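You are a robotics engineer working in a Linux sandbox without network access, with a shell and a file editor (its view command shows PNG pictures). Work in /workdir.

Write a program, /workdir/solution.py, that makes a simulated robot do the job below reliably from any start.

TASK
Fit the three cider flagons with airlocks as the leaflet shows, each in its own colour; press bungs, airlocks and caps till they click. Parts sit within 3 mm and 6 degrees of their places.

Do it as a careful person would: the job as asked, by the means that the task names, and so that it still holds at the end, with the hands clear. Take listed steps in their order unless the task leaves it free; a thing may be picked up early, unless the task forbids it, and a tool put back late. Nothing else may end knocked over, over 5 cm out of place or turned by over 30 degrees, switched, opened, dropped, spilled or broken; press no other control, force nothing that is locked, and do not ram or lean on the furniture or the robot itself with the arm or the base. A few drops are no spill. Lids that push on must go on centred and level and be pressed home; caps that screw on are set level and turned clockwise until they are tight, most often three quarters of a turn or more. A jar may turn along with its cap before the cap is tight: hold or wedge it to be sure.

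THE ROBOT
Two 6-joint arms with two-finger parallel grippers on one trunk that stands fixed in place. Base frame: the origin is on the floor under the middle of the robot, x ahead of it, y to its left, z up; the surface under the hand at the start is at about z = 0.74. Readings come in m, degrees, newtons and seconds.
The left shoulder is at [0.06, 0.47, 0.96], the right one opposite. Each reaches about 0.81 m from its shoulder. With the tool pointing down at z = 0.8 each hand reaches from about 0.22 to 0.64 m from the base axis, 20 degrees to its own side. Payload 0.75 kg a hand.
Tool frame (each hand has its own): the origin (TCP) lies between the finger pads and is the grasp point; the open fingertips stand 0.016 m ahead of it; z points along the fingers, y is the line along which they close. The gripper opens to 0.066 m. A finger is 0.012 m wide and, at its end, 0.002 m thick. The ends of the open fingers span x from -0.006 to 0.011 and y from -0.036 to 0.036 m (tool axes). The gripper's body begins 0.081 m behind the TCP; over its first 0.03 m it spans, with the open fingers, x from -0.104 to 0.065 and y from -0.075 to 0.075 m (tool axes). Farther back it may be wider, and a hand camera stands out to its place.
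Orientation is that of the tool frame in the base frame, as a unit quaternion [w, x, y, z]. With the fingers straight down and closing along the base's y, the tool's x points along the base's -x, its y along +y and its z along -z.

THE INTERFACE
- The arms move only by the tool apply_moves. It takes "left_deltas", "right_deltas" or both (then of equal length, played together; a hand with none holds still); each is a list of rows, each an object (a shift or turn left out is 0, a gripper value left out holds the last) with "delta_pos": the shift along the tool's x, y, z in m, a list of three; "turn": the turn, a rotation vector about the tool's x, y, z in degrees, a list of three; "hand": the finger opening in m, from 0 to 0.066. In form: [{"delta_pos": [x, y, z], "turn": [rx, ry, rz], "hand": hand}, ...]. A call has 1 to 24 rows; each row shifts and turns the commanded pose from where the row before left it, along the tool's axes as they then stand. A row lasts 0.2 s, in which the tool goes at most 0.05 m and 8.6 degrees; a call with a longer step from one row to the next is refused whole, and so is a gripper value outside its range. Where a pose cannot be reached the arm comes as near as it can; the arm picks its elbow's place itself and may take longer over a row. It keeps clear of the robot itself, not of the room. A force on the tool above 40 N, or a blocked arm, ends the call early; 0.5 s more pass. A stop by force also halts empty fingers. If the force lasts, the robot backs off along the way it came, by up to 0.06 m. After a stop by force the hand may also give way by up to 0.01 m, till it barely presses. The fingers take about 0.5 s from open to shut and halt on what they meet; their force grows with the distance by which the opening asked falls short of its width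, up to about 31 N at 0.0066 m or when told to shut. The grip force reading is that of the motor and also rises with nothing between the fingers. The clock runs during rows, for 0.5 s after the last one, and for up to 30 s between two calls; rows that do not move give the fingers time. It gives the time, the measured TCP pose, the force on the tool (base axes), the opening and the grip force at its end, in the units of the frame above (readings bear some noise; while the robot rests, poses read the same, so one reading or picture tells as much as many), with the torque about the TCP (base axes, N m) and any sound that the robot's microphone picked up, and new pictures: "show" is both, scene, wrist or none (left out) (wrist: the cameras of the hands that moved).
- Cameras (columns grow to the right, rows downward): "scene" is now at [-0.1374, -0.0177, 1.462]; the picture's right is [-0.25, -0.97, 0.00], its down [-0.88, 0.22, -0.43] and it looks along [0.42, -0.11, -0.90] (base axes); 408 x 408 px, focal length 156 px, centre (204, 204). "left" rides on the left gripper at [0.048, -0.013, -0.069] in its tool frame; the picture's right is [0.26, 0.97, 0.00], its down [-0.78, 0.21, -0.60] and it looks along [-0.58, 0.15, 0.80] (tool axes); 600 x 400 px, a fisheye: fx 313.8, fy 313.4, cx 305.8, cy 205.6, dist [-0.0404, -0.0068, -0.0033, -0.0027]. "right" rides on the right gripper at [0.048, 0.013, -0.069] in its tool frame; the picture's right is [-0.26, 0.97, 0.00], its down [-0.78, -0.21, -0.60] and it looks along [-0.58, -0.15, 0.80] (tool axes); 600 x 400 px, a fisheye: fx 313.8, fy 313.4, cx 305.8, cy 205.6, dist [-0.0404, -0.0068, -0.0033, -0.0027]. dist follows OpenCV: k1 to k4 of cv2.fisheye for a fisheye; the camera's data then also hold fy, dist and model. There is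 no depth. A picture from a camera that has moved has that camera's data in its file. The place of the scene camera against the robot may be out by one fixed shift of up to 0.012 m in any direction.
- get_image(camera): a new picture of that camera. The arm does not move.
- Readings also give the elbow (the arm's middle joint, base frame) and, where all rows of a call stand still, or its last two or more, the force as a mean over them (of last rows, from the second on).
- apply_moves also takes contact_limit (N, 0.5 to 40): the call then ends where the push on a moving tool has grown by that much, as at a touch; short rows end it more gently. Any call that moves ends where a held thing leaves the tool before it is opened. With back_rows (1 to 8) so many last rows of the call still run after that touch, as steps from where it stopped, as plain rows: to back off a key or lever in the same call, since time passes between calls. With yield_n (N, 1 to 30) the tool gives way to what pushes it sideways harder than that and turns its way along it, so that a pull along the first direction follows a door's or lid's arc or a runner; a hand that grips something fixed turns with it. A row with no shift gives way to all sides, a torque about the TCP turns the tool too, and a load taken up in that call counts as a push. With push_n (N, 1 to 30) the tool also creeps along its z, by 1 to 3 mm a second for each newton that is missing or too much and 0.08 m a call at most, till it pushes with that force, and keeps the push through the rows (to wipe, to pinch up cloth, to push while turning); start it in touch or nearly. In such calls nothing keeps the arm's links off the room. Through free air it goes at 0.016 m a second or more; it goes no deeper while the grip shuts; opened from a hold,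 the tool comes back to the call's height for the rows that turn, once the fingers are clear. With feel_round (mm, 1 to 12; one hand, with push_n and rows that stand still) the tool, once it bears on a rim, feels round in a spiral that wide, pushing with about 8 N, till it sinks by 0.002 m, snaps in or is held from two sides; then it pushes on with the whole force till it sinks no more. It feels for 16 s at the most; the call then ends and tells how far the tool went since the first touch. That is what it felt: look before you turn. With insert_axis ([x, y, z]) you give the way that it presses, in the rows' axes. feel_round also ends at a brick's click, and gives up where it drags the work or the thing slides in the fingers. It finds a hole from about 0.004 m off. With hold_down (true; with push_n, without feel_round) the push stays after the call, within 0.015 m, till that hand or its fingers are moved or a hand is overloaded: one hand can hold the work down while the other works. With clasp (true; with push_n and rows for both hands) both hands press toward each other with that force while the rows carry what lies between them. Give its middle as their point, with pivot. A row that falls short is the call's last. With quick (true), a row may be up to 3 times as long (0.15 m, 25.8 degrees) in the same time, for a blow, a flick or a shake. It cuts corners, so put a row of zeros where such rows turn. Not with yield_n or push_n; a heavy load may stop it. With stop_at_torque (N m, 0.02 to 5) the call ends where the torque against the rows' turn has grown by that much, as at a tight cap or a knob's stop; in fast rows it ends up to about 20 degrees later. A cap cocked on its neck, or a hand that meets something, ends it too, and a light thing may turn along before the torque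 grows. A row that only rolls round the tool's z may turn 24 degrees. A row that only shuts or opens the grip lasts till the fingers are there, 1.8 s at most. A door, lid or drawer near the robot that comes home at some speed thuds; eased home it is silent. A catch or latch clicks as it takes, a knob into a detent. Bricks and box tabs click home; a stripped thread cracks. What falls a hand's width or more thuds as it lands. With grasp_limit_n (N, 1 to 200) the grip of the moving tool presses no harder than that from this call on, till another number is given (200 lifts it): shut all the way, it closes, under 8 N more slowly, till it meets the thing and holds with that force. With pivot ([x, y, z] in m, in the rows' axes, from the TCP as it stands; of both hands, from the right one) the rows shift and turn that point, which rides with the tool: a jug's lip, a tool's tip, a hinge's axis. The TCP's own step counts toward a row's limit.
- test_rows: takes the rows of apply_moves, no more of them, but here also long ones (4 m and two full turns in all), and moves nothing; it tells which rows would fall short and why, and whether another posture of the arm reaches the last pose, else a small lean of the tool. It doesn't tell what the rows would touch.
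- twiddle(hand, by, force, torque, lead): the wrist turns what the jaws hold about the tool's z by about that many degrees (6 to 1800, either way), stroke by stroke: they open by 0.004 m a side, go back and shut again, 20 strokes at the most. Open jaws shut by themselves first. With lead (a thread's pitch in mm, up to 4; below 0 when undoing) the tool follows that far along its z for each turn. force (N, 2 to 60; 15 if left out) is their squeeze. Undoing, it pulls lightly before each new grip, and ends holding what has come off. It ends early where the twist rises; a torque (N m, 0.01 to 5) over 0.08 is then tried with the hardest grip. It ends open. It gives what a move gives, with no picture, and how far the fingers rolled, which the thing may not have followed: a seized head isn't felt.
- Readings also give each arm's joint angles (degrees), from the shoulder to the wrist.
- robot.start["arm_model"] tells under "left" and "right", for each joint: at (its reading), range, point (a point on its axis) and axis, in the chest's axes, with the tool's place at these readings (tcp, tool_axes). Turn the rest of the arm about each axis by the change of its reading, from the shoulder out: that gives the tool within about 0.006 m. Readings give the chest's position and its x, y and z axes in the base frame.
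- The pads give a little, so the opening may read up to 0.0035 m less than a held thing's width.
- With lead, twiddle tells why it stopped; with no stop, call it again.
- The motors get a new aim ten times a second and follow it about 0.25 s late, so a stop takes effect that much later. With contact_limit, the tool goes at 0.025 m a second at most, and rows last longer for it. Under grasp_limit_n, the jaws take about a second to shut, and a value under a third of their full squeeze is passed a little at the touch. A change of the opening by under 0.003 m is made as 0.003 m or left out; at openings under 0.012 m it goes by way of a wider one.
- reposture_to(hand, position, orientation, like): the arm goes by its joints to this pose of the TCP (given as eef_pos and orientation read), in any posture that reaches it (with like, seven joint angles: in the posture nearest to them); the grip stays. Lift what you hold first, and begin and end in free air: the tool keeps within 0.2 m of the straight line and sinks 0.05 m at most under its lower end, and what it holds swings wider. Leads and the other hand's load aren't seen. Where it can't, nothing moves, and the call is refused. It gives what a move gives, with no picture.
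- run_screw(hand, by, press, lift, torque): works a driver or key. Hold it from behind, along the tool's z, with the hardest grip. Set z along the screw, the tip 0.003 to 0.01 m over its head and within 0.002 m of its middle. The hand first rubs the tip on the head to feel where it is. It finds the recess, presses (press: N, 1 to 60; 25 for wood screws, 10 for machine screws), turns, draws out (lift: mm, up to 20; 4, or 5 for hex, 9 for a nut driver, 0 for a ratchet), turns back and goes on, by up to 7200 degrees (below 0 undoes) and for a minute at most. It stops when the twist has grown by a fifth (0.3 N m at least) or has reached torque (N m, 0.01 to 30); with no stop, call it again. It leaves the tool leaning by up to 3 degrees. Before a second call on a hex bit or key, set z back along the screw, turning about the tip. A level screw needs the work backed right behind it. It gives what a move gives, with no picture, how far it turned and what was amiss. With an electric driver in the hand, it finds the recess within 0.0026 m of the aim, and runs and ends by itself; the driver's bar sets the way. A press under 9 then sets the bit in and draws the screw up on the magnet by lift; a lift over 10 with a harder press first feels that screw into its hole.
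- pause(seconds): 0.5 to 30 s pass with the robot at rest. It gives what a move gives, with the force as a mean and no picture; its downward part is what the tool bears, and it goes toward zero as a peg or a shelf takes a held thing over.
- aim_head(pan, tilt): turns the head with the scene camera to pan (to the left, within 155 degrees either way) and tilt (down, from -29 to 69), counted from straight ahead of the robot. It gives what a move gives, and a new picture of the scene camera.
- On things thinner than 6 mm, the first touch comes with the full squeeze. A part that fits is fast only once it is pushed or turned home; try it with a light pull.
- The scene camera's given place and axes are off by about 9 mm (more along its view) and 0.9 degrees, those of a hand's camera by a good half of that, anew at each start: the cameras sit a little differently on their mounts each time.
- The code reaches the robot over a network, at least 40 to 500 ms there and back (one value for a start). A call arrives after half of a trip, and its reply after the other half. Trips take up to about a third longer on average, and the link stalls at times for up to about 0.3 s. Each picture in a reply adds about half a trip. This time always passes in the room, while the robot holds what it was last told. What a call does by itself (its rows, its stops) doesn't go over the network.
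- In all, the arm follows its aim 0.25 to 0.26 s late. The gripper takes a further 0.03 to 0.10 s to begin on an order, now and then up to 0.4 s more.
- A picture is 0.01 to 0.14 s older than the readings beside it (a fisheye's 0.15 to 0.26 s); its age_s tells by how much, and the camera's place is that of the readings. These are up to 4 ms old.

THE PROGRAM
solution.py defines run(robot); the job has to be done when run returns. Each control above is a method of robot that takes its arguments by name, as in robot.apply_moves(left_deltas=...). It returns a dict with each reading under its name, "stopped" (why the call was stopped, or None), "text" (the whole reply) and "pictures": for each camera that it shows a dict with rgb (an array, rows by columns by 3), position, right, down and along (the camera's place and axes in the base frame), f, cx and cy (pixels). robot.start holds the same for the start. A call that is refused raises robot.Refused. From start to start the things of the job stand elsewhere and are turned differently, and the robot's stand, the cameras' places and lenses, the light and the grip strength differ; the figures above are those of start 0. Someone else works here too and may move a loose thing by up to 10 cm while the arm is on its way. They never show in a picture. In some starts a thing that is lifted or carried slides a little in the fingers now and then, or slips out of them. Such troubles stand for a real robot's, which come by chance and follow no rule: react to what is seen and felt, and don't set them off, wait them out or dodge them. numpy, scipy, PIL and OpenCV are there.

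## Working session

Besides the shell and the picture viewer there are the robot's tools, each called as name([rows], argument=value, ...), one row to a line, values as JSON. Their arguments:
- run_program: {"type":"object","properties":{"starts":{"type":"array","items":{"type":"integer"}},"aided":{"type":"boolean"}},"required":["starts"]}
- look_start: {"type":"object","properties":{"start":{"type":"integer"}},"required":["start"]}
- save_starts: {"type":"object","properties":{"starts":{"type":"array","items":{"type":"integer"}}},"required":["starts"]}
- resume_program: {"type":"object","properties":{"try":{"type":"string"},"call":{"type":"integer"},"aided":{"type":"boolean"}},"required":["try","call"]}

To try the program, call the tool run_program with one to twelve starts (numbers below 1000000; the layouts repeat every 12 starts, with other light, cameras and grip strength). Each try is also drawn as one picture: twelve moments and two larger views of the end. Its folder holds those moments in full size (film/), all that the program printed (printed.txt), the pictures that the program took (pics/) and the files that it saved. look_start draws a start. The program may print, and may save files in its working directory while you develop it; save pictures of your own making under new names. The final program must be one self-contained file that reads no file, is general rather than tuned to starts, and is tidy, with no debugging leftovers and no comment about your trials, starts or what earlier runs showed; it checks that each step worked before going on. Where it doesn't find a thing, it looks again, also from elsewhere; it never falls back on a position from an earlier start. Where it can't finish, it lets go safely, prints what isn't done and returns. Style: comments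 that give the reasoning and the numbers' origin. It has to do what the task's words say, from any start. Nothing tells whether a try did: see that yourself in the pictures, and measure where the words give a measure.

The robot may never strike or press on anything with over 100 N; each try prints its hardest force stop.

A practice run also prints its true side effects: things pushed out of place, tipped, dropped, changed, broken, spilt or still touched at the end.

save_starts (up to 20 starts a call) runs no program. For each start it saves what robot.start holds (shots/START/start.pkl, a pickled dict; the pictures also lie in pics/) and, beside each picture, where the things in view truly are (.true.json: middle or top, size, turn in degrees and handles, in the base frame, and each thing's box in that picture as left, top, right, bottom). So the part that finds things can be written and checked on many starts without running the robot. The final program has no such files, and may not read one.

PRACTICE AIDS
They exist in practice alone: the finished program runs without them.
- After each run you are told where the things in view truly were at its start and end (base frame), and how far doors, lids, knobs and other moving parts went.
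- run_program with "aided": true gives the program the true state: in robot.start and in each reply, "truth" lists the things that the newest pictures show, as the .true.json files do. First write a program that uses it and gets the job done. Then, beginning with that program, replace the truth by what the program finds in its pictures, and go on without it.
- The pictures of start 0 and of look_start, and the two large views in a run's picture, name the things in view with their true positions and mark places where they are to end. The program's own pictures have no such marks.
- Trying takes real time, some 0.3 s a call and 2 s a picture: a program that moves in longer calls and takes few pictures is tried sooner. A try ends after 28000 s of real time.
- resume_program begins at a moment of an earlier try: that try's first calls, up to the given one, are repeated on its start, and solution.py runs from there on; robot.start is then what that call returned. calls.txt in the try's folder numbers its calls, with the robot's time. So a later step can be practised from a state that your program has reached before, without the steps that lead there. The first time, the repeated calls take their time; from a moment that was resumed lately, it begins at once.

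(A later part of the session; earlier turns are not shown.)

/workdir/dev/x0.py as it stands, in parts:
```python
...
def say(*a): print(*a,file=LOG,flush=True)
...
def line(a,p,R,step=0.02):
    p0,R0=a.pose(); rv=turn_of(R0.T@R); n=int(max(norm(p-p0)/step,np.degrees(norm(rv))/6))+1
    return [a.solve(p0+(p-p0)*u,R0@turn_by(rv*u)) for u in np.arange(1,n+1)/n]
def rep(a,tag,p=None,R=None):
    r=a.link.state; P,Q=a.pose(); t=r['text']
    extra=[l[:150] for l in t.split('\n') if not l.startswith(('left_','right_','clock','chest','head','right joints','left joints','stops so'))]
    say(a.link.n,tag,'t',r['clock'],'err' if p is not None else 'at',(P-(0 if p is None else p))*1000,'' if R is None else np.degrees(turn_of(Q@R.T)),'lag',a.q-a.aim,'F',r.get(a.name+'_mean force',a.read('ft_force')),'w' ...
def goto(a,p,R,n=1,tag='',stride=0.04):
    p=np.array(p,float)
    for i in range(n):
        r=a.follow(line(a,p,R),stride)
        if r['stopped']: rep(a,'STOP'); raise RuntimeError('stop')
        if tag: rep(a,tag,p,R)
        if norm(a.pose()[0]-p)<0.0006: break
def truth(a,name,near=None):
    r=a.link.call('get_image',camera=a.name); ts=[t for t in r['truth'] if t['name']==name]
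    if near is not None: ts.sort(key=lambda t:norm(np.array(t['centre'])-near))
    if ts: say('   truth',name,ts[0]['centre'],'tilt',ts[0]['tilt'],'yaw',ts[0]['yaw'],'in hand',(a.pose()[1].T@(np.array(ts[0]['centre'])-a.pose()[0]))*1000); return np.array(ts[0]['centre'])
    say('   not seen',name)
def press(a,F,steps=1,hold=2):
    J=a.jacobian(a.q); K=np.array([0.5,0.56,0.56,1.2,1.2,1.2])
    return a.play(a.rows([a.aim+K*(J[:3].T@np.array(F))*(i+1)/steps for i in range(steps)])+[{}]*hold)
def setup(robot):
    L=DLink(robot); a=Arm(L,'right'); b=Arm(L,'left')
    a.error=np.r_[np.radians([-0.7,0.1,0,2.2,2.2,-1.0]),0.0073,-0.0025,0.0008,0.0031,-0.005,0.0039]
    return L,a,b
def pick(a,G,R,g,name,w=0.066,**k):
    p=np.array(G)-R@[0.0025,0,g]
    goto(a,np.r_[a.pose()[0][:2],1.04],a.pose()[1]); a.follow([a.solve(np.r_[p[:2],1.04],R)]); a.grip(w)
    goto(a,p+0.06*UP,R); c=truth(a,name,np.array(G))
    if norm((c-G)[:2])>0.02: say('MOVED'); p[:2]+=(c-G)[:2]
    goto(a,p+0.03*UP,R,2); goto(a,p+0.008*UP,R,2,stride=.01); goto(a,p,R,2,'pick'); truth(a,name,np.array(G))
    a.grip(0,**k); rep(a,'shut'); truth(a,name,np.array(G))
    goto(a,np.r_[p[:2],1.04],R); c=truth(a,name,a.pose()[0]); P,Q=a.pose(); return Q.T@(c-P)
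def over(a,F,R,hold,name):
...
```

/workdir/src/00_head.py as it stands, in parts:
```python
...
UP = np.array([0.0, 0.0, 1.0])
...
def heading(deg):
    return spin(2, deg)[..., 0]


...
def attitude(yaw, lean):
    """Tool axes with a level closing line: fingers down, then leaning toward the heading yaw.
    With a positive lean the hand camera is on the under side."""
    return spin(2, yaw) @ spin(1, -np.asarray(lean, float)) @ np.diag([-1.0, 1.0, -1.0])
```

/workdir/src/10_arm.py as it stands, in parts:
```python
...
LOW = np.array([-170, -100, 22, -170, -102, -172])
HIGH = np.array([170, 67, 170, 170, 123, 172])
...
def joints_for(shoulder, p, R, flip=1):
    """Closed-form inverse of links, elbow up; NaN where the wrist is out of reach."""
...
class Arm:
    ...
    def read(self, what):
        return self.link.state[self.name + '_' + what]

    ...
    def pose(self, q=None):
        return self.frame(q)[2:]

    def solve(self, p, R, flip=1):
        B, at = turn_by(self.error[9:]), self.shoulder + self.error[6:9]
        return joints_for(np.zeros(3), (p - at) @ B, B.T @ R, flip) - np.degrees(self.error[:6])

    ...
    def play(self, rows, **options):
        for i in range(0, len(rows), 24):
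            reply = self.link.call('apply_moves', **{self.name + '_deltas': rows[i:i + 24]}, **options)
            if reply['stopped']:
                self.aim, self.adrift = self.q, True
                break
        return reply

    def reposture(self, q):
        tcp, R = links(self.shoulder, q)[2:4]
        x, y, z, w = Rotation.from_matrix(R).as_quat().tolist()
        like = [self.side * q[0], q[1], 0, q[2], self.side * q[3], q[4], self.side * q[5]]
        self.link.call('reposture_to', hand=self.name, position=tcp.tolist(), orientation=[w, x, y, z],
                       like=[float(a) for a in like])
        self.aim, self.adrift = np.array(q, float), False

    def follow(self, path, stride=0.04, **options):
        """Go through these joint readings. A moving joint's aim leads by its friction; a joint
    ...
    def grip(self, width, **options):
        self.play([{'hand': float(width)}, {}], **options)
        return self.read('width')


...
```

```bash
cd /workdir; cut -c1-260 $(ls -d runs/* | tail -1)/log.txt
```

```text
   truth green bung [0.569, -0.221, 0.753] tilt 0 yaw 10.0 in hand [30.25  1.05 73.81]
12 pick t 17.9 err [-0.3  -0.28  0.18] [ 0.06 -0.12  0.24] lag [-0.23  0.06  0.17  0.32  0.24 -0.57] F [1.6, 1.2, 3.9] w 0.0501 0.1
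   truth green bung [0.569, -0.221, 0.753] tilt 0 yaw 10.0 in hand [ 5.65  0.12 20.56]
14 shut t 19.7 at [ 564.45 -223.34  771.85]  lag [-0.23  0.2   0.3   0.32  0.3  -0.57] F [-0.41, -0.08, 3.61] w 0.0311 13.2
   truth green bung [0.57, -0.222, 0.753] tilt 0 yaw 10.0 in hand [ 2.84 -1.15 19.46]
   truth green bung [0.573, -0.222, 1.017] tilt 1 yaw 10.0 in hand [ 2.2  -1.87 20.63]
   truth green bung [0.398, -0.301, 0.926] tilt 0 yaw 9.0 in hand [ 2.31 -1.16 18.91]
24 over t 32.8 err [ 0.51  0.85 -0.25] [ 0.07 -0.09  0.19] lag [-0.21  0.18 -0.1   0.27  0.3  -0.4 ] F [-1.5, -1.7, 2.3] w 0.0339 16.7
25 over t 33.8 err [-1.04  0.32 -0.61] [-0.1   0.28  0.33] lag [-0.02  1.82 -0.07  0.5   0.21 -0.74] F [5.8, 3.9, -4.8] w 0.0342 17.2
26 over t 34.8 err [-0.73  0.22 -0.52] [-0.08  0.19  0.37] lag [-0.07  0.96  0.34  0.56  0.62 -0.92] F [2.1, 2.0, -0.9] w 0.0342 17.1
   truth green bung [0.398, -0.299, 0.896] tilt 0 yaw 10.0 in hand [ 2.66 -0.66 19.82]
clock: 34.8
left_eef_pos: [0.3018, 0.6509, 1.093]
left_orientation: [-0.012, -0.26, 0.966, -0.003]
left_ft_force: [3.2, 1.5, 1.2]
left_wrist_torque: [-0.06, 0.05, 0.02]
left_width: 0.0661
left_grasp_force: 0.1
left_joint angles: [-36.7, -9.7, 0.0, 94.6, -0.2, 96.6, -6.7]
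left_elbow: [0.0668, 0.475, 1.266]
right_eef_pos: [0.3913, -0.2954, 0.9163]
right_orientation: [0.229, -0.223, 0.947, 0.043]
right_ft_force: [2.1, 2.0, -0.9]
right_wrist_torque: [-0.15, 0.22, -0.02]
right_width: 0.0342
right_grasp_force: 17.1
right_joint angles: [29.0, -4.3, 0.0, 128.7, -4.8, 28.9, 6.1]
right_elbow: [0.0919, -0.4521, 1.2638]
right joints allow a turn about the tool's z of: [170.0, -180.0]
chest position: [0.0, -0.0002, 0.96]
chest axes: [[1.0, 0.0, 0.0], [0.0, 1.0, 0.0], [0.0, 0.0, 1.0]]
head pan, tilt: [-14.2, 64.6]
28 down t 36.2 at [ 392.81 -300.65  915.2 ]  lag [-0.06  0.77  0.12  0.64  0.93 -1.01] F [-0.25, 0.07, 0.08] w 0.0342 16.8
   truth green bung [0.398, -0.299, 0.897] tilt 0 yaw 10.0 in hand [ 2.76 -0.75 18.78]
30 down t 37.6 at [ 395.   -299.52  916.22]  lag [-0.09  0.55 -0.07  0.71  0.55 -0.99] F [-0.52, 0.14, 2.49] w 0.0342 17.5
   truth green bung [0.401, -0.298, 0.898] tilt 1 yaw 10.0 in hand [ 2.42 -1.22 19.05]
32 down t 38.9 at [ 396.56 -299.55  916.95]  lag [-0.05  0.31 -0.27  0.2   0.57 -0.08] F [0.89, 0.36, 3.42] w 0.0342 17.2
   truth green bung [0.403, -0.298, 0.898] tilt 1 yaw 10.0 in hand [ 2.51 -1.33 19.87]
34 down t 40.3 at [ 397.51 -299.4   916.52]  lag [-0.09  0.19 -0.4   0.17  0.57  0.02] F [1.49, 0.01, 5.18] w 0.0342 17.3
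   truth green bung [0.403, -0.298, 0.898] tilt 2 yaw 10.0 in hand [ 3.23 -1.06 19.07]
36 down t 41.7 at [ 397.88 -299.    913.91]  lag [-0.03  0.31 -0.37  0.07  0.31  0.03] F [1.37, -0.07, 5.16] w 0.0342 17.4
   truth green bung [0.404, -0.298, 0.895] tilt 2 yaw 10.0 in hand [ 3.08 -1.68 19.59]
38 down t 43.0 at [ 398.31 -299.05  912.02]  lag [-0.05  0.36 -0.44  0.06  0.33  0.13] F [1.24, 0.12, 5.25] w 0.0342 17.4
   truth green bung [0.404, -0.297, 0.893] tilt 2 yaw 10.0 in hand [ 3.09 -0.53 19.71]
40 down t 44.4 at [ 397.95 -299.29  911.19]  lag [-0.04  0.09 -0.35  0.03  0.37  0.12] F [0.74, 0.05, 9.7] w 0.0342 17.4
   truth green bung [0.404, -0.298, 0.893] tilt 2 yaw 10.0 in hand [ 2.75 -1.36 18.97]
42 down t 45.8 at [ 398.3  -299.15  910.96]  lag [-0.04 -0.17 -0.35  0.03  0.34  0.12] F [-1.93, -1.85, 15.69] w 0.0342 16.8
   truth green bung [0.404, -0.297, 0.893] tilt 2 yaw 10.0 in hand [ 2.72 -0.44 18.76]
clock: 45.8
left_eef_pos: [0.3015, 0.6507, 1.0933]
left_orientation: [-0.012, -0.26, 0.966, -0.002]
left_ft_force: [1.6, 1.6, 2.2]
left_mean force: [2.45, 1.61, 0.54]
left_wrist_torque: [-0.05, 0.01, 0.05]
left_width: 0.0661
left_grasp_force: 0.1
left_joint angles: [-36.7, -9.8, 0.0, 94.6, -0.2, 96.6, -6.7]
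left_elbow: [0.0659, 0.4739, 1.2659]
right_eef_pos: [0.3968, -0.2931, 0.9124]
right_orientation: [0.247, -0.217, 0.943, 0.047]
right_ft_force: [-2.4, -1.5, 16.7]
right_mean force: [-1.93, -1.85, 15.69]
right_wrist_torque: [-0.15, 0.36, -0.05]
right_width: 0.0342
right_grasp_force: 16.8
right_joint angles: [29.1, -3.5, 0.0, 129.5, -6.0, 25.2, 7.9]
right_elbow: [0.0958, -0.4501, 1.263]
right joints allow a turn about the tool's z of: [160.0, -180.0]
chest position: [-0.0004, -0.0002, 0.96]
chest axes: [[1.0, 0.0, 0.0004], [0.0, 1.0, 0.0], [-0.0004, 0.0, 1.0]]
head pan, tilt: [-14.2, 64.6]
44 open t 48.4 at [ 398.61 -298.86  911.65]  lag [-0.02 -0.23 -0.4   0.03  0.31  0.22] F [-0.78, -0.26, -0.45] w 0.0501 0.1
   truth green bung [0.399, -0.301, 0.887] tilt 29 yaw 7.0 in hand [11.69 -2.16 21.7 ]
   truth green bung [0.399, -0.301, 0.887] tilt 29 yaw 7.0 in hand [27.83 -2.72 56.83]
51 over t 55.8 err [3.03 1.55 1.53] [ 0.13 -0.37 -0.1 ] lag [ 0.01  0.33 -0.64 -0.21  0.45  0.36] F [1.1, 0.9, 6.9] w 0.0202 0.3
52 over t 56.9 err [1.62 1.78 1.27] [ 0.13 -0.17  0.43] lag [ 0.05  2.21 -0.6  -0.01  0.27 -0.21] F [8.0, 4.8, -1.8] w 0.0202 0.0
53 over t 58.0 err [2.12 0.52 1.55] [ 0.25 -0.24 -0.01] lag [ 0.03  2.12 -0.57  0.39  0.46 -0.58] F [9.3, 5.6, -0.8] w 0.0202 0.6
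   truth green bung [0.398, -0.301, 0.887] tilt 28 yaw 8.0 in hand [ 8.93  0.77 35.69]
55 down t 59.3 at [ 401.05 -301.01  923.46]  lag [ 0.02  1.87 -0.59  0.25  0.43 -0.41] F [8.24, 6.36, 2.8] w 0.0204 0.7
   truth green bung [0.398, -0.301, 0.887] tilt 27 yaw 8.0 in hand [ 9.44  1.27 35.33]
57 down t 60.7 at [ 399.87 -301.57  921.64]  lag [ 0.12  1.63 -0.32  0.06  0.39 -0.34] F [7.74, 5.13, 2.25] w 0.0202 0.1
   truth green bung [0.398, -0.301, 0.886] tilt 24 yaw 9.0 in hand [ 8.01  1.38 34.75]
59 down t 62.1 at [ 399.57 -301.88  920.54]  lag [ 0.1   1.47 -0.3   0.07  0.5  -0.26] F [6.97, 4.18, 2.55] w 0.0202 0.4
   truth green bung [0.398, -0.301, 0.886] tilt 24 yaw 9.0 in hand [ 7.45  1.53 33.74]
61 down t 63.5 at [ 399.91 -301.72  919.8 ]  lag [ 0.09  1.27 -0.29  0.09  0.4  -0.19] F [7.56, 4.72, 4.69] w 0.0202 0.9
   truth green bung [0.398, -0.301, 0.885] tilt 23 yaw 9.0 in hand [ 8.03  1.49 33.89]
63 down t 64.8 at [ 400.22 -301.44  919.58]  lag [ 0.1   1.1  -0.43  0.11  0.56 -0.22] F [5.7, 4.04, 5.3] w 0.0202 0.7
   truth green bung [0.398, -0.301, 0.885] tilt 22 yaw 9.0 in hand [ 8.47  1.37 33.58]
65 down t 66.2 at [ 400.46 -301.27  919.14]  lag [ 0.11  0.85 -0.41  0.13  0.49 -0.15] F [6.56, 4.26, 5.17] w 0.0202 0.3
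   truth green bung [0.398, -0.301, 0.885] tilt 20 yaw 8.0 in hand [ 8.84  1.28 33.05]
67 down t 67.6 at [ 400.77 -301.19  918.83]  lag [ 0.1   0.67 -0.54  0.15  0.65 -0.18] F [2.99, 1.96, 6.07] w 0.0202 0.4
   truth green bung [0.398, -0.301, 0.885] tilt 19 yaw 8.0 in hand [ 9.17  1.34 32.65]
69 down t 69.0 at [ 401.6  -301.04  918.28]  lag [ 0.1   0.51 -0.6   0.07  0.55 -0.01] F [3.8, 1.85, 6.12] w 0.0202 0.2
   truth green bung [0.398, -0.301, 0.885] tilt 17 yaw 8.0 in hand [10.05  1.56 31.9 ]
71 down t 70.4 at [ 400.62 -301.87  916.48]  lag [ 0.09  0.29 -0.37 -0.01  0.56 -0.03] F [3.04, 1.64, 5.45] w 0.0202 0.0
   truth green bung [0.399, -0.301, 0.884] tilt 13 yaw 8.0 in hand [ 7.77  1.53 31.55]
73 down t 71.7 at [ 400.24 -301.89  914.28]  lag [ 0.11  0.26 -0.29  0.01  0.54 -0.06] F [1.73, 0.71, 5.08] w 0.0202 0.1
   truth green bung [0.4, -0.3, 0.88] tilt 0 yaw 7.0 in hand [ 6.48  1.9  33.66]
75 down t 73.1 at [ 399.96 -301.92  913.07]  lag [ 0.12  0.11 -0.27  0.04  0.62 -0.1 ] F [1.64, 0.6, 5.55] w 0.0202 0.1
   truth green bung [0.4, -0.3, 0.88] tilt 0 yaw 7.0 in hand [ 6.    1.79 32.53]
77 down t 74.5 at [ 400.69 -301.85  912.53]  lag [ 0.08 -0.09 -0.28  0.05  0.49 -0.13] F [1.2, 0.12, 10.83] w 0.0202 0.0
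   truth green bung [0.4, -0.3, 0.88] tilt 0 yaw 7.0 in hand [ 6.75  2.03 31.82]
79 down t 75.9 at [ 401.01 -301.77  912.32]  lag [ 0.07 -0.27 -0.42  0.07  0.7  -0.16] F [-1.21, -0.13, 16.74] w 0.0202 0.1
   truth green bung [0.401, -0.3, 0.88] tilt 0 yaw 7.0 in hand [ 6.2   1.67 31.73]
81 down t 77.3 at [ 401.11 -301.78  912.21]  lag [ 0.06 -0.49 -0.55  0.09  0.97 -0.19] F [-2.37, -0.46, 20.54] w 0.0202 0.1
   truth green bung [0.401, -0.3, 0.88] tilt 0 yaw 7.0 in hand [ 6.31  1.72 31.59]
83 down t 78.7 at [ 401.13 -301.81  912.09]  lag [ 0.09 -0.75 -0.61  0.02  1.15 -0.22] F [-1.56, -0.35, 22.12] w 0.0202 0.0
   truth green bung [0.401, -0.3, 0.88] tilt 0 yaw 7.0 in hand [ 6.36  1.79 31.45]
85 down t 80.0 at [ 400.54 -301.92  911.38]  lag [ 0.11 -1.   -0.58  0.05  1.35 -0.05] F [-4.74, -2.58, 23.4] w 0.0202 0.1 heard: snap
   truth green bung [0.4, -0.3, 0.879] tilt 0 yaw 7.0 in hand [ 6.76  2.03 31.67]
87 down t 81.4 at [ 400.65 -301.93  911.26]  lag [ 0.11 -1.24 -0.66  0.07  1.55 -0.09] F [-7.54, -3.93, 27.27] w 0.0202 0.0
   truth green bung [0.4, -0.3, 0.879] tilt 0 yaw 7.0 in hand [ 6.9   2.09 31.52]
89 down t 82.8 at [ 400.86 -301.95  911.15]  lag [ 0.12 -1.45 -0.81  0.    1.84 -0.12] F [-9.7, -4.31, 32.24] w 0.0202 0.1
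   truth green bung [0.4, -0.3, 0.879] tilt 0 yaw 7.0 in hand [ 7.08  2.24 31.36]
91 down t 84.1 at [ 400.98 -301.98  911.02]  lag [ 0.11 -1.75 -0.81  0.02  1.91 -0.15] F [-10.18, -5.49, 37.45] w 0.0202 0.0
   truth green bung [0.4, -0.3, 0.879] tilt 0 yaw 7.0 in hand [ 7.27  2.3  31.18]
clock: 84.1
left_eef_pos: [0.3009, 0.6505, 1.0945]
left_orientation: [-0.009, -0.26, 0.966, -0.002]
left_ft_force: [1.0, 0.7, 1.2]
left_mean force: [0.74, 0.66, 0.33]
left_wrist_torque: [-0.04, 0.0, -0.01]
left_width: 0.0661
left_grasp_force: 0.0
left_joint angles: [-36.7, -10.1, 0.0, 94.7, -0.2, 96.5, -6.7]
left_elbow: [0.065, 0.4739, 1.266]
right_eef_pos: [0.4012, -0.2979, 0.9107]
right_orientation: [0.132, -0.218, 0.967, 0.014]
right_ft_force: [-11.0, -6.1, 37.9]
right_mean force: [-10.18, -5.49, 37.45]
right_wrist_torque: [-0.32, 1.02, 0.05]
right_width: 0.0202
right_grasp_force: 0.0
right_joint angles: [28.0, 2.5, 0.0, 118.3, -3.4, 44.2, 4.7]
right_elbow: [0.1239, -0.4359, 1.2569]
right joints allow a turn about the tool's z of: [170.0, -180.0]
chest position: [-0.0008, 0.0001, 0.9599]
chest axes: [[1.0, 0.0, 0.001], [0.0, 1.0, -0.0001], [-0.001, 0.0001, 1.0]]
head pan, tilt: [-14.2, 64.6]
   truth green bung [0.4, -0.3, 0.879] tilt 0 yaw 7.0 in hand [11.95  0.35 78.6 ]
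```

```bash
cd /workdir; tail -4 runs/012_start0/calls.txt | cut -c1-200; cat > /tmp/q.py <<'EOF'
exec(open('src/00_head.py').read()+open('src/10_arm.py').read())
np.set_printoptions(precision=0,suppress=True,linewidth=200)
S=np.array([.06,-.47,.96])
for l in (-35,-25,-15): print(l,joints_for(S,np.array([.514,-.599,.765]),attitude(20,l)))
for l in (55,65,75,-45,-60):
  for y in range(-150,181,30):
    for f in (1,-1):
      q=joints_for(S,np.array([.4,-.3,.93]),attitude(y,l),f)
      if (q>LOW).all() and (q<HIGH).all(): print(l,y,q)
EOF
python3 /tmp/q.py
```

```text
91 84.1 s apply_moves
92 84.2 s get_image
93 85.9 s apply_moves
94 86.0 s get_image
-35 [ -9.  62.  51. -16.  98. -27.]
-25 [-11.  54.  64. -13.  84. -27.]
-15 [-12.  47.  75.  -8.  71. -29.]
55 -120 [ 36.  41.  69. -22. 121. 154.]
55 -90 [ 44.  32.  85. -37. 104. 139.]
55 -60 [ 50.  21. 105. -51.  84. 130.]
55 -60 [ 50.  21. 105. 129. -84. -50.]
55 -30 [ 52.   8. 125. -67.  62. 124.]
55 -30 [ 52.   8. 125. 113. -62. -56.]
55 0 [ 44.  -4. 141. -94.  35. 124.]
55 0 [ 44.  -4. 141.  86. -35. -56.]
55 30 [  24.   -9.  146.  158.   13. -162.]
55 30 [ 24.  -9. 146. -22. -13.  18.]
55 60 [   6.   -1.  138.   86.   41. -123.]
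55 60 [  6.  -1. 138. -94. -41.  57.]
55 90 [   1.   11.  121.   63.   67. -126.]
55 90 [   1.   11.  121. -117.  -67.   54.]
55 120 [   4.   23.  101.   47.   89. -132.]
55 120 [   4.   23.  101. -133.  -89.   48.]
55 150 [  10.   34.   81.   34.  108. -142.]
65 -90 [ 46.  37.  83. -42. 111. 140.]
65 -60 [ 53.  25. 105. -57.  90. 135.]
65 -60 [ 53.  25. 105. 123. -90. -45.]
65 -30 [ 55.  12. 127. -77.  68. 135.]
65 -30 [ 55.  12. 127. 103. -68. -45.]
65 0 [  47.    0.  145. -112.   45.  144.]
65 0 [ 47.   0. 145.  68. -45. -36.]
65 30 [ 23.  -5. 151. -11. -32.   7.]
65 60 [   3.    3.  141.  101.   51. -140.]
65 60 [  3.   3. 141. -79. -51.  40.]
65 90 [  -2.   15.  122.   71.   73. -135.]
65 90 [  -2.   15.  122. -109.  -73.   45.]
65 120 [   2.   28.  100.   53.   95. -136.]
65 120 [   2.   28.  100. -127.  -95.   44.]
65 150 [   9.   40.   78.   39.  115. -142.]
75 -90 [ 47.  42.  81. -48. 117. 140.]
75 -60 [ 54.  30. 104. -62.  96. 139.]
75 -60 [ 54.  30. 104. 118. -96. -41.]
75 -30 [ 57.  17. 128. -84.  76. 144.]
75 -30 [ 57.  17. 128.  96. -76. -36.]
75 0 [  49.    6.  148. -122.   59.  157.]
75 0 [ 49.   6. 148.  58. -59. -23.]
75 30 [ 23.   2. 155.  -9. -52.   3.]
75 60 [   1.    9.  144.  111.   63. -153.]
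75 60 [  1.   9. 144. -69. -63.  27.]
75 90 [  -4.   20.  123.   78.   80. -142.]
75 90 [  -4.   20.  123. -102.  -80.   38.]
75 120 [   0.   33.   99.   59.  101. -139.]
75 120 [   0.   33.   99. -121. -101.   41.]
75 150 [   8.   44.   76.   45.  122. -141.]
-45 -150 [ 25.  -9. 140.  39.   6. 137.]
-45 -150 [  25.   -9.  140. -141.   -6.  -43.]
-45 -120 [ 10.  -3. 133.  65.  37.  80.]
-45 -120 [  10.   -3.  133. -115.  -37. -100.]
-45 -90 [  5.   8. 119.  53.  62.  65.]
-45 -90 [   5.    8.  119. -127.  -62. -115.]
-45 -60 [  7.  19. 101.  41.  83.  53.]
-45 -60 [   7.   19.  101. -139.  -83. -127.]
-45 -30 [ 12.  29.  85.  29. 101.  39.]
-45 -30 [  12.   29.   85. -151. -101. -141.]
-45 0 [ 19.  36.  72.  15. 114.  20.]
-45 30 [ 27.  39.  68.  -2. 118.  -3.]
-45 60 [ 35.  35.  74. -18. 112. -25.]
-45 90 [ 42.  27.  88. -32.  97. -42.]
-45 90 [ 42.  27.  88. 148. -97. 138.]
-45 120 [ 47.  17. 105. -44.  79. -56.]
-45 120 [ 47.  17. 105. 136. -79. 124.]
-45 150 [ 48.   5. 122. -56.  57. -68.]
-45 150 [ 48.   5. 122. 124. -57. 112.]
-45 180 [ 41.  -5. 135. -67.  30. -85.]
-45 180 [ 41.  -5. 135. 113. -30.  95.]
-60 -150 [ 24.  -7. 149. 165.  22.  10.]
-60 -150 [  24.   -7.  149.  -15.  -22. -170.]
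-60 -120 [  5.   0. 140.  94.  46.  48.]
-60 -120 [   5.    0.  140.  -86.  -46. -132.]
-60 -90 [ -0.  13. 121.  67.  70.  50.]
-60 -90 [  -0.   13.  121. -113.  -70. -130.]
-60 -60 [  3.  26. 100.  50.  92.  46.]
-60 -60 [   3.   26.  100. -130.  -92. -134.]
-60 -30 [ 10.  37.  80.  37. 112.  38.]
-60 90 [ 45.  35.  84. -40. 108. -40.]
-60 120 [ 52.  23. 105. -54.  87. -47.]
-60 120 [ 52.  23. 105. 126. -87. 133.]
-60 150 [ 53.  10. 126. -72.  65. -50.]
-60 150 [ 53.  10. 126. 108. -65. 130.]
-60 180 [  46.   -2.  143. -104.   40.  -45.]
-60 180 [ 46.  -2. 143.  76. -40. 135.]
```

```bash
cd /workdir; cat >> dev/x0.py <<'EOF'
def sink(a,p,R,depths,name,near,fmax=10):
    for d in depths:
        r=a.follow(line(a,p-d*UP,R),.01); rep(a,'sink %.0f'%(d*1000),p-d*UP,R); truth(a,name,near)
        if r['stopped'] or a.read('ft_force')[2]>fmax: break
    return r
def shove(a,name,near,step=1.5,n=12,fmax=30):
    for i in range(n):
        r=press(a,-step*UP); rep(a,'press'); truth(a,name,near)
        if r['stopped'] or 'heard' in r['text'] or r.get(a.name+'_mean force',a.read('ft_force'))[2]>fmax: break
EOF
sed -i "s/'right joints','left joints',/'right joints','left joints',/; s/'lag',a.q-a.aim,/'lag',np.round(a.q-a.aim,1),/; s/'' if R is None else np.degrees(turn_of(Q@R.T)),/'' if R is None else np.degrees(turn_of(Q@R.T)).round(1),/" dev/x0.py
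cat src/00_head.py src/10_arm.py dev/x0.py > solution.py; cat >> solution.py <<'EOF'
def run(robot):
    L,a,b=setup(robot)
    try:
        a.reposture(a.solve(np.array([.45,-.4,1.08]),attitude(20,0)))
        M=np.array([.4,-.3,.892]); R=attitude(20,-25); s=heading(-160)
        hold=pick(a,np.array([.514,-.599,.757])-.016*s,R,.005,'green airlock',.06,grasp_limit_n=200)
        tip=hold+.035*R.T@s
        a.follow([a.solve(np.array([.45,-.3,1.1]),attitude(30,20))])
        R=attitude(30,65); a.reposture(a.solve(np.array([.42,-.29,1.05]),R,-1))
        a.solve=lambda p,R,f=a.solve: f(p,R,-1)
        p=M-R@tip
        goto(a,p+.05*UP,R); goto(a,p+.025*UP,R,stride=.01); c=truth(a,'green airlock'); p[:2]=a.pose()[0][:2]+(M-c)[:2]
        sink(a,p,R,[-.012,-.006,-.002,.002,.006,.010,.014,.017,.020,.023],'green airlock',M)
        shove(a,'green airlock',M)
        a.grip(.06); rep(a,'open'); truth(a,'green airlock',M)
        goto(a,a.pose()[0]-.04*R[:,2]+.02*UP,R); truth(a,'green airlock',M)
        goto(a,a.pose()[0]+.06*UP,R); truth(a,'green airlock',M); a.play([{}])
    finally: pickle.dump(L.log,open('log.pkl','wb'))
EOF
```

```text
(no output)
```

resume_program(try="012_start0", call=93, aided=true)

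```text
start 0: the program crashed; ended at 89 s after 2 calls; force stops 0; side effects: none; picture: runs/013_start0/film.png
truly, at the start (base frame, m): red neck ring middle [0.33, -0.066, 0.746], turned 128.0 degrees; float bell middle [0.3, -0.524, 0.761], turned 119.0 degrees; green neck ring middle [0.528, 0.039, 0.746], turned -149.0 degrees; float bell middle [0.256, -0.506, 0.761], turned -14.0 degrees; purple neck ring middle [0.263, -0.424, 0.746], turned -10.0 degrees; float bell middle [0.516, -0.701, 0.761], turned 3.0 degrees; red bung middle [0.499, -0.054, 0.753], turned -123.0 degrees; red airlock middle [0.528, -0.306, 0.757], turned -53.0 degrees; red dust cap middle [0.292, -0.618, 0.751], turned -7.0 degrees; green bung middle [0.569, -0.221, 0.753], turned 10.0 degrees; green airlock middle [0.514, -0.599, 0.757], turned -160.0 degrees; green dust cap middle [0.592, -0.408, 0.751], turned -29.0 degrees; purple bung middle [0.34, 0.169, 0.753], turned 45.0 degrees; purple airlock middle [0.46, -0.725, 0.757], turned -94.0 degrees; purple dust cap middle [0.298, -0.172, 0.751], turned -130.0 degrees; flagon carrier middle [0.4, -0.3, 0.81], turned -90.0 degrees
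truly, at the end (base frame, m): red neck ring middle [0.33, -0.066, 0.746], turned 128.0 degrees; float bell middle [0.3, -0.524, 0.761], turned 119.0 degrees; green neck ring middle [0.528, 0.039, 0.746], turned -149.0 degrees; float bell middle [0.256, -0.506, 0.761], turned -14.0 degrees; purple neck ring middle [0.263, -0.424, 0.746], turned -10.0 degrees; float bell middle [0.516, -0.701, 0.761], turned 3.0 degrees; red bung middle [0.499, -0.054, 0.753], turned -123.0 degrees; red airlock middle [0.528, -0.306, 0.757], turned -53.0 degrees; red dust cap middle [0.292, -0.618, 0.751], turned -7.0 degrees; green bung middle [0.4, -0.3, 0.879], turned 7.0 degrees; green airlock middle [0.514, -0.599, 0.757], turned -160.0 degrees; green dust cap middle [0.592, -0.408, 0.751], turned -29.0 degrees; purple bung middle [0.34, 0.169, 0.753], turned 45.0 degrees; purple airlock middle [0.46, -0.725, 0.757], turned -94.0 degrees; purple dust cap middle [0.298, -0.172, 0.751], turned -130.0 degrees; flagon carrier middle [0.4, -0.3, 0.81], turned -90.0 degrees
  r = _umath_linalg.det(a, signature=signature)
Traceback (most recent call last):
  File "solution.py", line 275, in run
    hold=pick(a,np.array([.514,-.599,.757])-.016*s,R,.005,'green airlock',.06,grasp_limit_n=200)
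  File "solution.py", line 245, in pick
    goto(a,np.r_[a.pose()[0][:2],1.04],a.pose()[1]); a.follow([a.solve(np.r_[p[:2],1.04],R)]); a.grip(w)
                                                     ~~~~~~~~^^^^^^^^^^^^^^^^^^^^^^^^^^^^^^^^
  File "solution.py", line 186, in follow
    reply = self.play(self.rows(aims, stride) + [{}], **options)
                      ~~~~~~~~~^^^^^^^^^^^^^^
  File "solution.py", line 151, in rows
    swing = np.degrees(norm(turn_of(np.swapaxes(R[:-1], 1, 2) @ R[1:]))).max()
                            ~~~~~~~^^^^^^^^^^^^^^^^^^^^^^^^^^^^^^^^^^^
  File "solution.py", line 39, in turn_of
    return Rotation.from_matrix(R).as_rotvec()
           ~~~~~~~~~~~~~~~~~~~~^^^
  File "scipy/spatial/transform/_rotation.pyx", line 1159, in scipy.spatial.transform._rotation.Rotation.from_matrix
numpy.linalg.LinAlgError: SVD did not converge
```

```bash
cd /workdir; cut -c1-230 $(ls -d runs/* | tail -1)/log.txt
```

```text
(no output)
```

```bash
cd /workdir; python3 - <<'EOF'
for f in ('dev/x0.py','solution.py'):
    s=open(f).read()
    s=s.replace("def pick(a,G,R,g,name,w=0.066,**k):","def pick(a,G,R,g,name,w=0.066,h=1.04,**k):").replace("a.follow([a.solve(np.r_[p[:2],1.04],R)]); a.grip(w)\n    goto(a,p+0.06","a.follow([a.solve(np.r_[p[:2],h],R)]); a.grip(w)\n    goto(a,p+0.06").replace("goto(a,np.r_[p[:2],1.04],R); c=truth","goto(a,np.r_[p[:2],h],R); c=truth")
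    s=s.replace("'green airlock',.06,grasp_limit_n=200)","'green airlock',.06,.9,grasp_limit_n=200)").replace("a.follow([a.solve(np.array([.45,-.3,1.1]),attitude(30,20))])","a.follow([a.solve(np.array([.5,-.55,1.08]),attitude(10,10)),a.solve(np.array([.45,-.3,1.1]),attitude(30,20))])").replace("[.45,-.4,1.08]),attitude(20,0)","[.45,-.55,1.08]),attitude(20,0)")
    open(f,'w').write(s)
EOF
```

```text
(no output)
```

resume_program(try="012_start0", call=93, aided=true)

```text
start 0: the program crashed; ended at 109 s after 19 calls; force stops 0; side effects: ci lock green is still touched; picture: runs/014_start0/film.png
truly, at the start (base frame, m): red neck ring middle [0.33, -0.066, 0.746], turned 128.0 degrees; float bell middle [0.3, -0.524, 0.761], turned 119.0 degrees; green neck ring middle [0.528, 0.039, 0.746], turned -149.0 degrees; float bell middle [0.256, -0.506, 0.761], turned -14.0 degrees; purple neck ring middle [0.263, -0.424, 0.746], turned -10.0 degrees; float bell middle [0.516, -0.701, 0.761], turned 3.0 degrees; red bung middle [0.499, -0.054, 0.753], turned -123.0 degrees; red airlock middle [0.528, -0.306, 0.757], turned -53.0 degrees; red dust cap middle [0.292, -0.618, 0.751], turned -7.0 degrees; green bung middle [0.569, -0.221, 0.753], turned 10.0 degrees; green airlock middle [0.514, -0.599, 0.757], turned -160.0 degrees; green dust cap middle [0.592, -0.408, 0.751], turned -29.0 degrees; purple bung middle [0.34, 0.169, 0.753], turned 45.0 degrees; purple airlock middle [0.46, -0.725, 0.757], turned -94.0 degrees; purple dust cap middle [0.298, -0.172, 0.751], turned -130.0 degrees; flagon carrier middle [0.4, -0.3, 0.81], turned -90.0 degrees
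truly, at the end (base frame, m): red neck ring middle [0.33, -0.066, 0.746], turned 128.0 degrees; float bell middle [0.3, -0.524, 0.761], turned 119.0 degrees; green neck ring middle [0.528, 0.039, 0.746], turned -149.0 degrees; float bell middle [0.256, -0.506, 0.761], turned -14.0 degrees; purple neck ring middle [0.263, -0.424, 0.746], turned -10.0 degrees; float bell middle [0.516, -0.701, 0.761], turned 3.0 degrees; red bung middle [0.499, -0.054, 0.753], turned -123.0 degrees; red airlock middle [0.528, -0.306, 0.757], turned -53.0 degrees; red dust cap middle [0.292, -0.618, 0.751], turned -7.0 degrees; green bung middle [0.4, -0.3, 0.879], turned 7.0 degrees; green airlock middle [0.443, -0.307, 1.088], turned -152.0 degrees; green dust cap middle [0.592, -0.408, 0.751], turned -29.0 degrees; purple bung middle [0.34, 0.169, 0.753], turned 45.0 degrees; purple airlock middle [0.46, -0.725, 0.757], turned -94.0 degrees; purple dust cap middle [0.298, -0.172, 0.751], turned -130.0 degrees; flagon carrier middle [0.4, -0.3, 0.81], turned -90.0 degrees
Traceback (most recent call last):
  File "solution.py", line 278, in run
    R=attitude(30,65); a.reposture(a.solve(np.array([.42,-.29,1.05]),R,-1))
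                       ~~~~~~~~~~~^^^^^^^^^^^^^^^^^^^^^^^^^^^^^^^^^^^^^^^^^
  File "solution.py", line 173, in reposture
    self.link.call('reposture_to', hand=self.name, position=tcp.tolist(), orientation=[w, x, y, z],
    ~~~~~~~~~~~~~~^^^^^^^^^^^^^^^^^^^^^^^^^^^^^^^^^^^^^^^^^^^^^^^^^^^^^^^^^^^^^^^^^^^^^^^^^^^^^^^^^
  File "solution.py", line 216, in call
    r=Link.call(s,name,**k); s.n+=1; r['_call']=(name,k); s.log.append(r); return r
  File "solution.py", line 204, in call
    reply = getattr(self.robot, name)(**arguments)
Refused: it found no way there; nothing moved
```

```bash
cd /workdir; cut -c1-230 $(ls -d runs/* | tail -1)/log.txt
```

```text
   truth green airlock [0.514, -0.599, 0.757] tilt 90 yaw -160.0 in hand [-6.12  0.52 64.67]
11 pick t 100.2 err [ 2.89 -0.    1.86] [-0.2 -0.9 -0.1] lag [ 0.2 -0.1  0.8  0.  -0.1  0.3] F [-0.9, 0.8, 2.8] w 0.0602 0.0
12 pick t 101.2 err [ 0.03  0.15 -0.84] [-0.  -0.1 -0.1] lag [ 0.   0.2  0.3  0.  -0.2  0.3] F [-7.2, 0.5, 2.9] w 0.0602 0.1
   truth green airlock [0.514, -0.599, 0.757] tilt 90 yaw -160.0 in hand [17.44 -0.15 11.02]
14 shut t 103.1 at [ 531.91 -591.66  758.59]  lag [ 0.   0.4  0.2  0.   0.1 -0. ] F [-10.32, 1.45, 3.37] w 0.0314 31.1
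   truth green airlock [0.514, -0.599, 0.757] tilt 90 yaw 109.0 in hand [16.8  -0.73  9.71]
   truth green airlock [0.513, -0.599, 0.897] tilt 90 yaw 126.0 in hand [16.97 -0.89 10.12]
```

```bash
cd /workdir; cp solution.py /tmp/exp_airlock.py; cat src/00_head.py src/10_arm.py dev/x0.py > solution.py; cat >> solution.py <<'EOF'
def run(robot):
    L,a,b=setup(robot)
    try:
        b.reposture(b.solve(np.array([.3,.65,1.1]),attitude(30,0)))
        q0=a.solve(np.array([.45,-.3,1.1]),attitude(30,20)); a.reposture(q0)
        say(q0, robot.start['arm_model']['right'])
        for z,y,l,f in [(1.05,30,65,-1),(1.05,30,50,-1),(1.0,30,65,-1),(1.1,30,65,-1),(1.05,30,90,-1),(1.05,0,65,-1),(1.05,60,65,-1),(1.05,60,65,1),(1.05,-120,-45,1),(1.05,-120,-45,-1),(1.05,-150,-60,-1),(1.05,150,-60,1),(1.05,180,-60,1),(1.05,180,-80,-1),(1.05,-90,-80,1)]:
            p=np.array([.42,-.29,z]); R=attitude(y,l); q=a.solve(p,R,f)
            try:
                a.reposture(q); say(z,y,l,f,'ok',q.round(),(a.q-q).round(1),L.state['clock'])
                try: a.reposture(q0)
                except robot.Refused as e: say('  back refused'); a.follow([q0]); say((a.q-q0).round(1))
            except robot.Refused as e:
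                say(z,y,l,f,'REFUSED',q.round(),e)
                r=a.follow([q]); say('   by rows',(a.q-q).round(1),r['stopped']); rep(a,'rows'); a.follow([q0]);say((a.q-q0).round(1))
    finally: pickle.dump(L.log,open('log.pkl','wb'))
EOF
```

```text
(no output)
```

run_program(starts=[0], aided=true)

```text
start 0: the program ran to its end; ended at 97 s after 34 calls; force stops 0; side effects: none; picture: runs/015_start0/film.png
truly, at the start (base frame, m): red neck ring middle [0.33, -0.066, 0.746], turned 128.0 degrees; float bell middle [0.3, -0.524, 0.761], turned 119.0 degrees; green neck ring middle [0.528, 0.039, 0.746], turned -149.0 degrees; float bell middle [0.256, -0.506, 0.761], turned -14.0 degrees; purple neck ring middle [0.263, -0.424, 0.746], turned -10.0 degrees; float bell middle [0.516, -0.701, 0.761], turned 3.0 degrees; red bung middle [0.499, -0.054, 0.753], turned -123.0 degrees; red airlock middle [0.528, -0.306, 0.757], turned -53.0 degrees; red dust cap middle [0.292, -0.618, 0.751], turned -7.0 degrees; green bung middle [0.569, -0.221, 0.753], turned 10.0 degrees; green airlock middle [0.514, -0.599, 0.757], turned -160.0 degrees; green dust cap middle [0.592, -0.408, 0.751], turned -29.0 degrees; purple bung middle [0.34, 0.169, 0.753], turned 45.0 degrees; purple airlock middle [0.46, -0.725, 0.757], turned -94.0 degrees; purple dust cap middle [0.298, -0.172, 0.751], turned -130.0 degrees; flagon carrier middle [0.4, -0.3, 0.81], turned -90.0 degrees
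truly, at the end (base frame, m): red neck ring middle [0.33, -0.066, 0.746], turned 128.0 degrees; float bell middle [0.3, -0.524, 0.761], turned 119.0 degrees; green neck ring middle [0.528, 0.039, 0.746], turned -149.0 degrees; float bell middle [0.256, -0.506, 0.761], turned -14.0 degrees; purple neck ring middle [0.263, -0.424, 0.746], turned -10.0 degrees; float bell middle [0.516, -0.701, 0.761], turned 3.0 degrees; red bung middle [0.499, -0.054, 0.753], turned -123.0 degrees; red airlock middle [0.528, -0.306, 0.757], turned -53.0 degrees; red dust cap middle [0.292, -0.618, 0.751], turned -7.0 degrees; green bung middle [0.569, -0.221, 0.753], turned 10.0 degrees; green airlock middle [0.514, -0.599, 0.757], turned -160.0 degrees; green dust cap middle [0.592, -0.408, 0.751], turned -29.0 degrees; purple bung middle [0.34, 0.169, 0.753], turned 45.0 degrees; purple airlock middle [0.46, -0.725, 0.757], turned -94.0 degrees; purple dust cap middle [0.298, -0.172, 0.751], turned -130.0 degrees; flagon carrier middle [0.4, -0.3, 0.81], turned -90.0 degrees
```

```bash
cd /workdir; cut -c1-1200 $(ls -d runs/* | tail -1)/log.txt
```

```text
[23.68 -1.11 86.46  0.15 72.83 -6.02] {'at': [4.24, -5.8, 0.0, 90.49, -0.12, 95.89, 4.19], 'range': [[-175.0, 175.0], [-104.0, 70.0], [0.0, 0.0], [2.0, 178.0], [-175.0, 175.0], [-105.0, 126.0], [-175.0, 175.0]], 'point': [[0.06, -0.47, -0.0481], [0.06, -0.47, 0.0], [0.06, -0.47, 0.0], [0.0889, -0.4679, 0.3045], [0.2875, -0.4531, 0.323], [0.3868, -0.4458, 0.3322], [0.3857, -0.4461, 0.2275]], 'axis': [[0.0, 0.0, 1.0], [-0.0739, 0.9973, 0.0], [0.0, 0.0, 0.0], [-0.0739, 0.9973, 0.0], [0.993, 0.0736, 0.0924], [-0.0737, 0.9973, -0.0021], [-0.0101, -0.0028, -0.9999]], 'slides': [False, False, False, False, False, False, False], 'tcp':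 [0.3848, -0.4463, 0.1325], 'tool_axes': [[-1.0, 0.0002, 0.0093], [0.0001, 1.0, -0.0028], [-0.0093, -0.0028, -1.0]]}
1.05 30 65 -1 ok [ 26. -21. 137. -92.  -7.  88.] [-0.1  1.6 -0.2  0.5 -0.2 -0.5] 6.6
1.05 30 50 -1 ok [  26.  -19.  126. -174.  -26.  171.] [ 0.1  1.6 -0.2  0.  -0.1 -0.3] 13.6
  back refused
[-0.   0.3 -0.3 -0.  -0.1 -0.2]
1.0 30 65 -1 ok [ 26. -15. 143. -22. -15.  18.] [ 0.2  1.5 -0.4  0.6  1.2 -0.4] 23.0
1.1 30 65 -1 ok [  26.  -25.  130. -160.  -14.  158.] [ 0.2  1.5 -0.  -0.6  0.3  0.7] 29.5
1.05 30 90 -1 ok [ 25. -13. 149. -10. -49.   6.] [-0.   1.5 -0.3  0.1  0.7 -0.1] 36.6
1.05 0 65 -1 ok [ 47. -15. 131.  97. -44. -77.] [-0.2  1.6 -0.2  0.1  0.4  0.1] 42.9
1.05 60 65 -1 ok [   6.  -12.  129. -104.  -51.   77.] [ 0.1  1.8 -0.2 -0.3  0.1  0.1] 49.3
1.05 60 65 1 ok [   6.  -12.  129.   76.   46. -103.] [ 0.2  2.  -0.3 -0.6  0.5 -0.1] 54.9
1.05 -120 -45 1 ok [ 13. -11. 116.  41.  48. 112.] [ 0.1  1.7 -0.1 -0.3  0.3 -0.3] 59.5
1.05 -120 -45 -1 ok [  13.  -11.  116. -139.  -53.  -68.] [ 0.2  1.9 -0.2 -0.  -0.   0.3] 65.5
1.05 -150 -60 -1 ok [  26.  -21.  133. -156.  -11.  -27.] [ 0.1  1.5 -0.   0.2  0.1 -0.3] 72.9
1.05 150 -60 1 ok [ 53.  -0. 112. -66.  71. -73.] [-0.3  0.2 -0.1  0.5  0.1  0.2] 78.8
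1.05 180 -60 1 ok [ 46. -15. 128. -72.  39. -88.] [-0.1  1.7 -0.1  0.5  0.2  0.2] 83.1
1.05 180 -80 -1 ok [ 50. -11. 138.  69. -54. 131.] [-0.3  1.5 -0.2  0.   0.7 -0.2] 88.6
1.05 -90 -80 1 ok [ -2.   8. 115.  78.  84.  58.] [ 0.2  0.1 -0.2 -0.8 -0.2 -0.1] 94.2
```

```bash
cd /workdir; cp /tmp/exp_airlock.py solution.py; python3 - <<'EOF'
s=open('solution.py').read()
s=s.replace("R=attitude(30,65); a.reposture(a.solve(np.array([.42,-.29,1.05]),R,-1))","R=attitude(65,65); a.follow([a.solve(np.array([.40,-.3,1.05]),R)])").replace("        a.solve=lambda p,R,f=a.solve: f(p,R,-1)\n","").replace("attitude(65,65)","attitude(-5,65)")
open('solution.py','w').write(s)
EOF
```

```text
(no output)
```

resume_program(try="012_start0", call=93, aided=true)

```text
start 0: the program ran to its end; ended at 137 s after 55 calls; force stops 0; side effects: none; picture: runs/016_start0/film.png
truly, at the start (base frame, m): red neck ring middle [0.33, -0.066, 0.746], turned 128.0 degrees; float bell middle [0.3, -0.524, 0.761], turned 119.0 degrees; green neck ring middle [0.528, 0.039, 0.746], turned -149.0 degrees; float bell middle [0.256, -0.506, 0.761], turned -14.0 degrees; purple neck ring middle [0.263, -0.424, 0.746], turned -10.0 degrees; float bell middle [0.516, -0.701, 0.761], turned 3.0 degrees; red bung middle [0.499, -0.054, 0.753], turned -123.0 degrees; red airlock middle [0.528, -0.306, 0.757], turned -53.0 degrees; red dust cap middle [0.292, -0.618, 0.751], turned -7.0 degrees; green bung middle [0.569, -0.221, 0.753], turned 10.0 degrees; green airlock middle [0.514, -0.599, 0.757], turned -160.0 degrees; green dust cap middle [0.592, -0.408, 0.751], turned -29.0 degrees; purple bung middle [0.34, 0.169, 0.753], turned 45.0 degrees; purple airlock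 middle [0.46, -0.725, 0.757], turned -94.0 degrees; purple dust cap middle [0.298, -0.172, 0.751], turned -130.0 degrees; flagon carrier middle [0.4, -0.3, 0.81], turned -90.0 degrees
truly, at the end (base frame, m): red neck ring middle [0.33, -0.066, 0.746], turned 128.0 degrees; float bell middle [0.3, -0.524, 0.761], turned 119.0 degrees; green neck ring middle [0.528, 0.039, 0.746], turned -149.0 degrees; float bell middle [0.256, -0.506, 0.761], turned -14.0 degrees; purple neck ring middle [0.263, -0.424, 0.746], turned -10.0 degrees; float bell middle [0.516, -0.701, 0.761], turned 3.0 degrees; red bung middle [0.499, -0.054, 0.753], turned -123.0 degrees; red airlock middle [0.528, -0.306, 0.757], turned -53.0 degrees; red dust cap middle [0.292, -0.618, 0.751], turned -7.0 degrees; green bung middle [0.4, -0.3, 0.879], turned 7.0 degrees; green airlock middle [0.4, -0.3, 0.91], turned 165.0 degrees; green dust cap middle [0.592, -0.408, 0.751], turned -29.0 degrees; purple bung middle [0.34, 0.169, 0.753], turned 45.0 degrees; purple airlock middle [0.46, -0.725, 0.757], turned -94.0 degrees; purple dust cap middle [0.298, -0.172, 0.751], turned -130.0 degrees; flagon carrier middle [0.4, -0.3, 0.81], turned -90.0 degrees
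```

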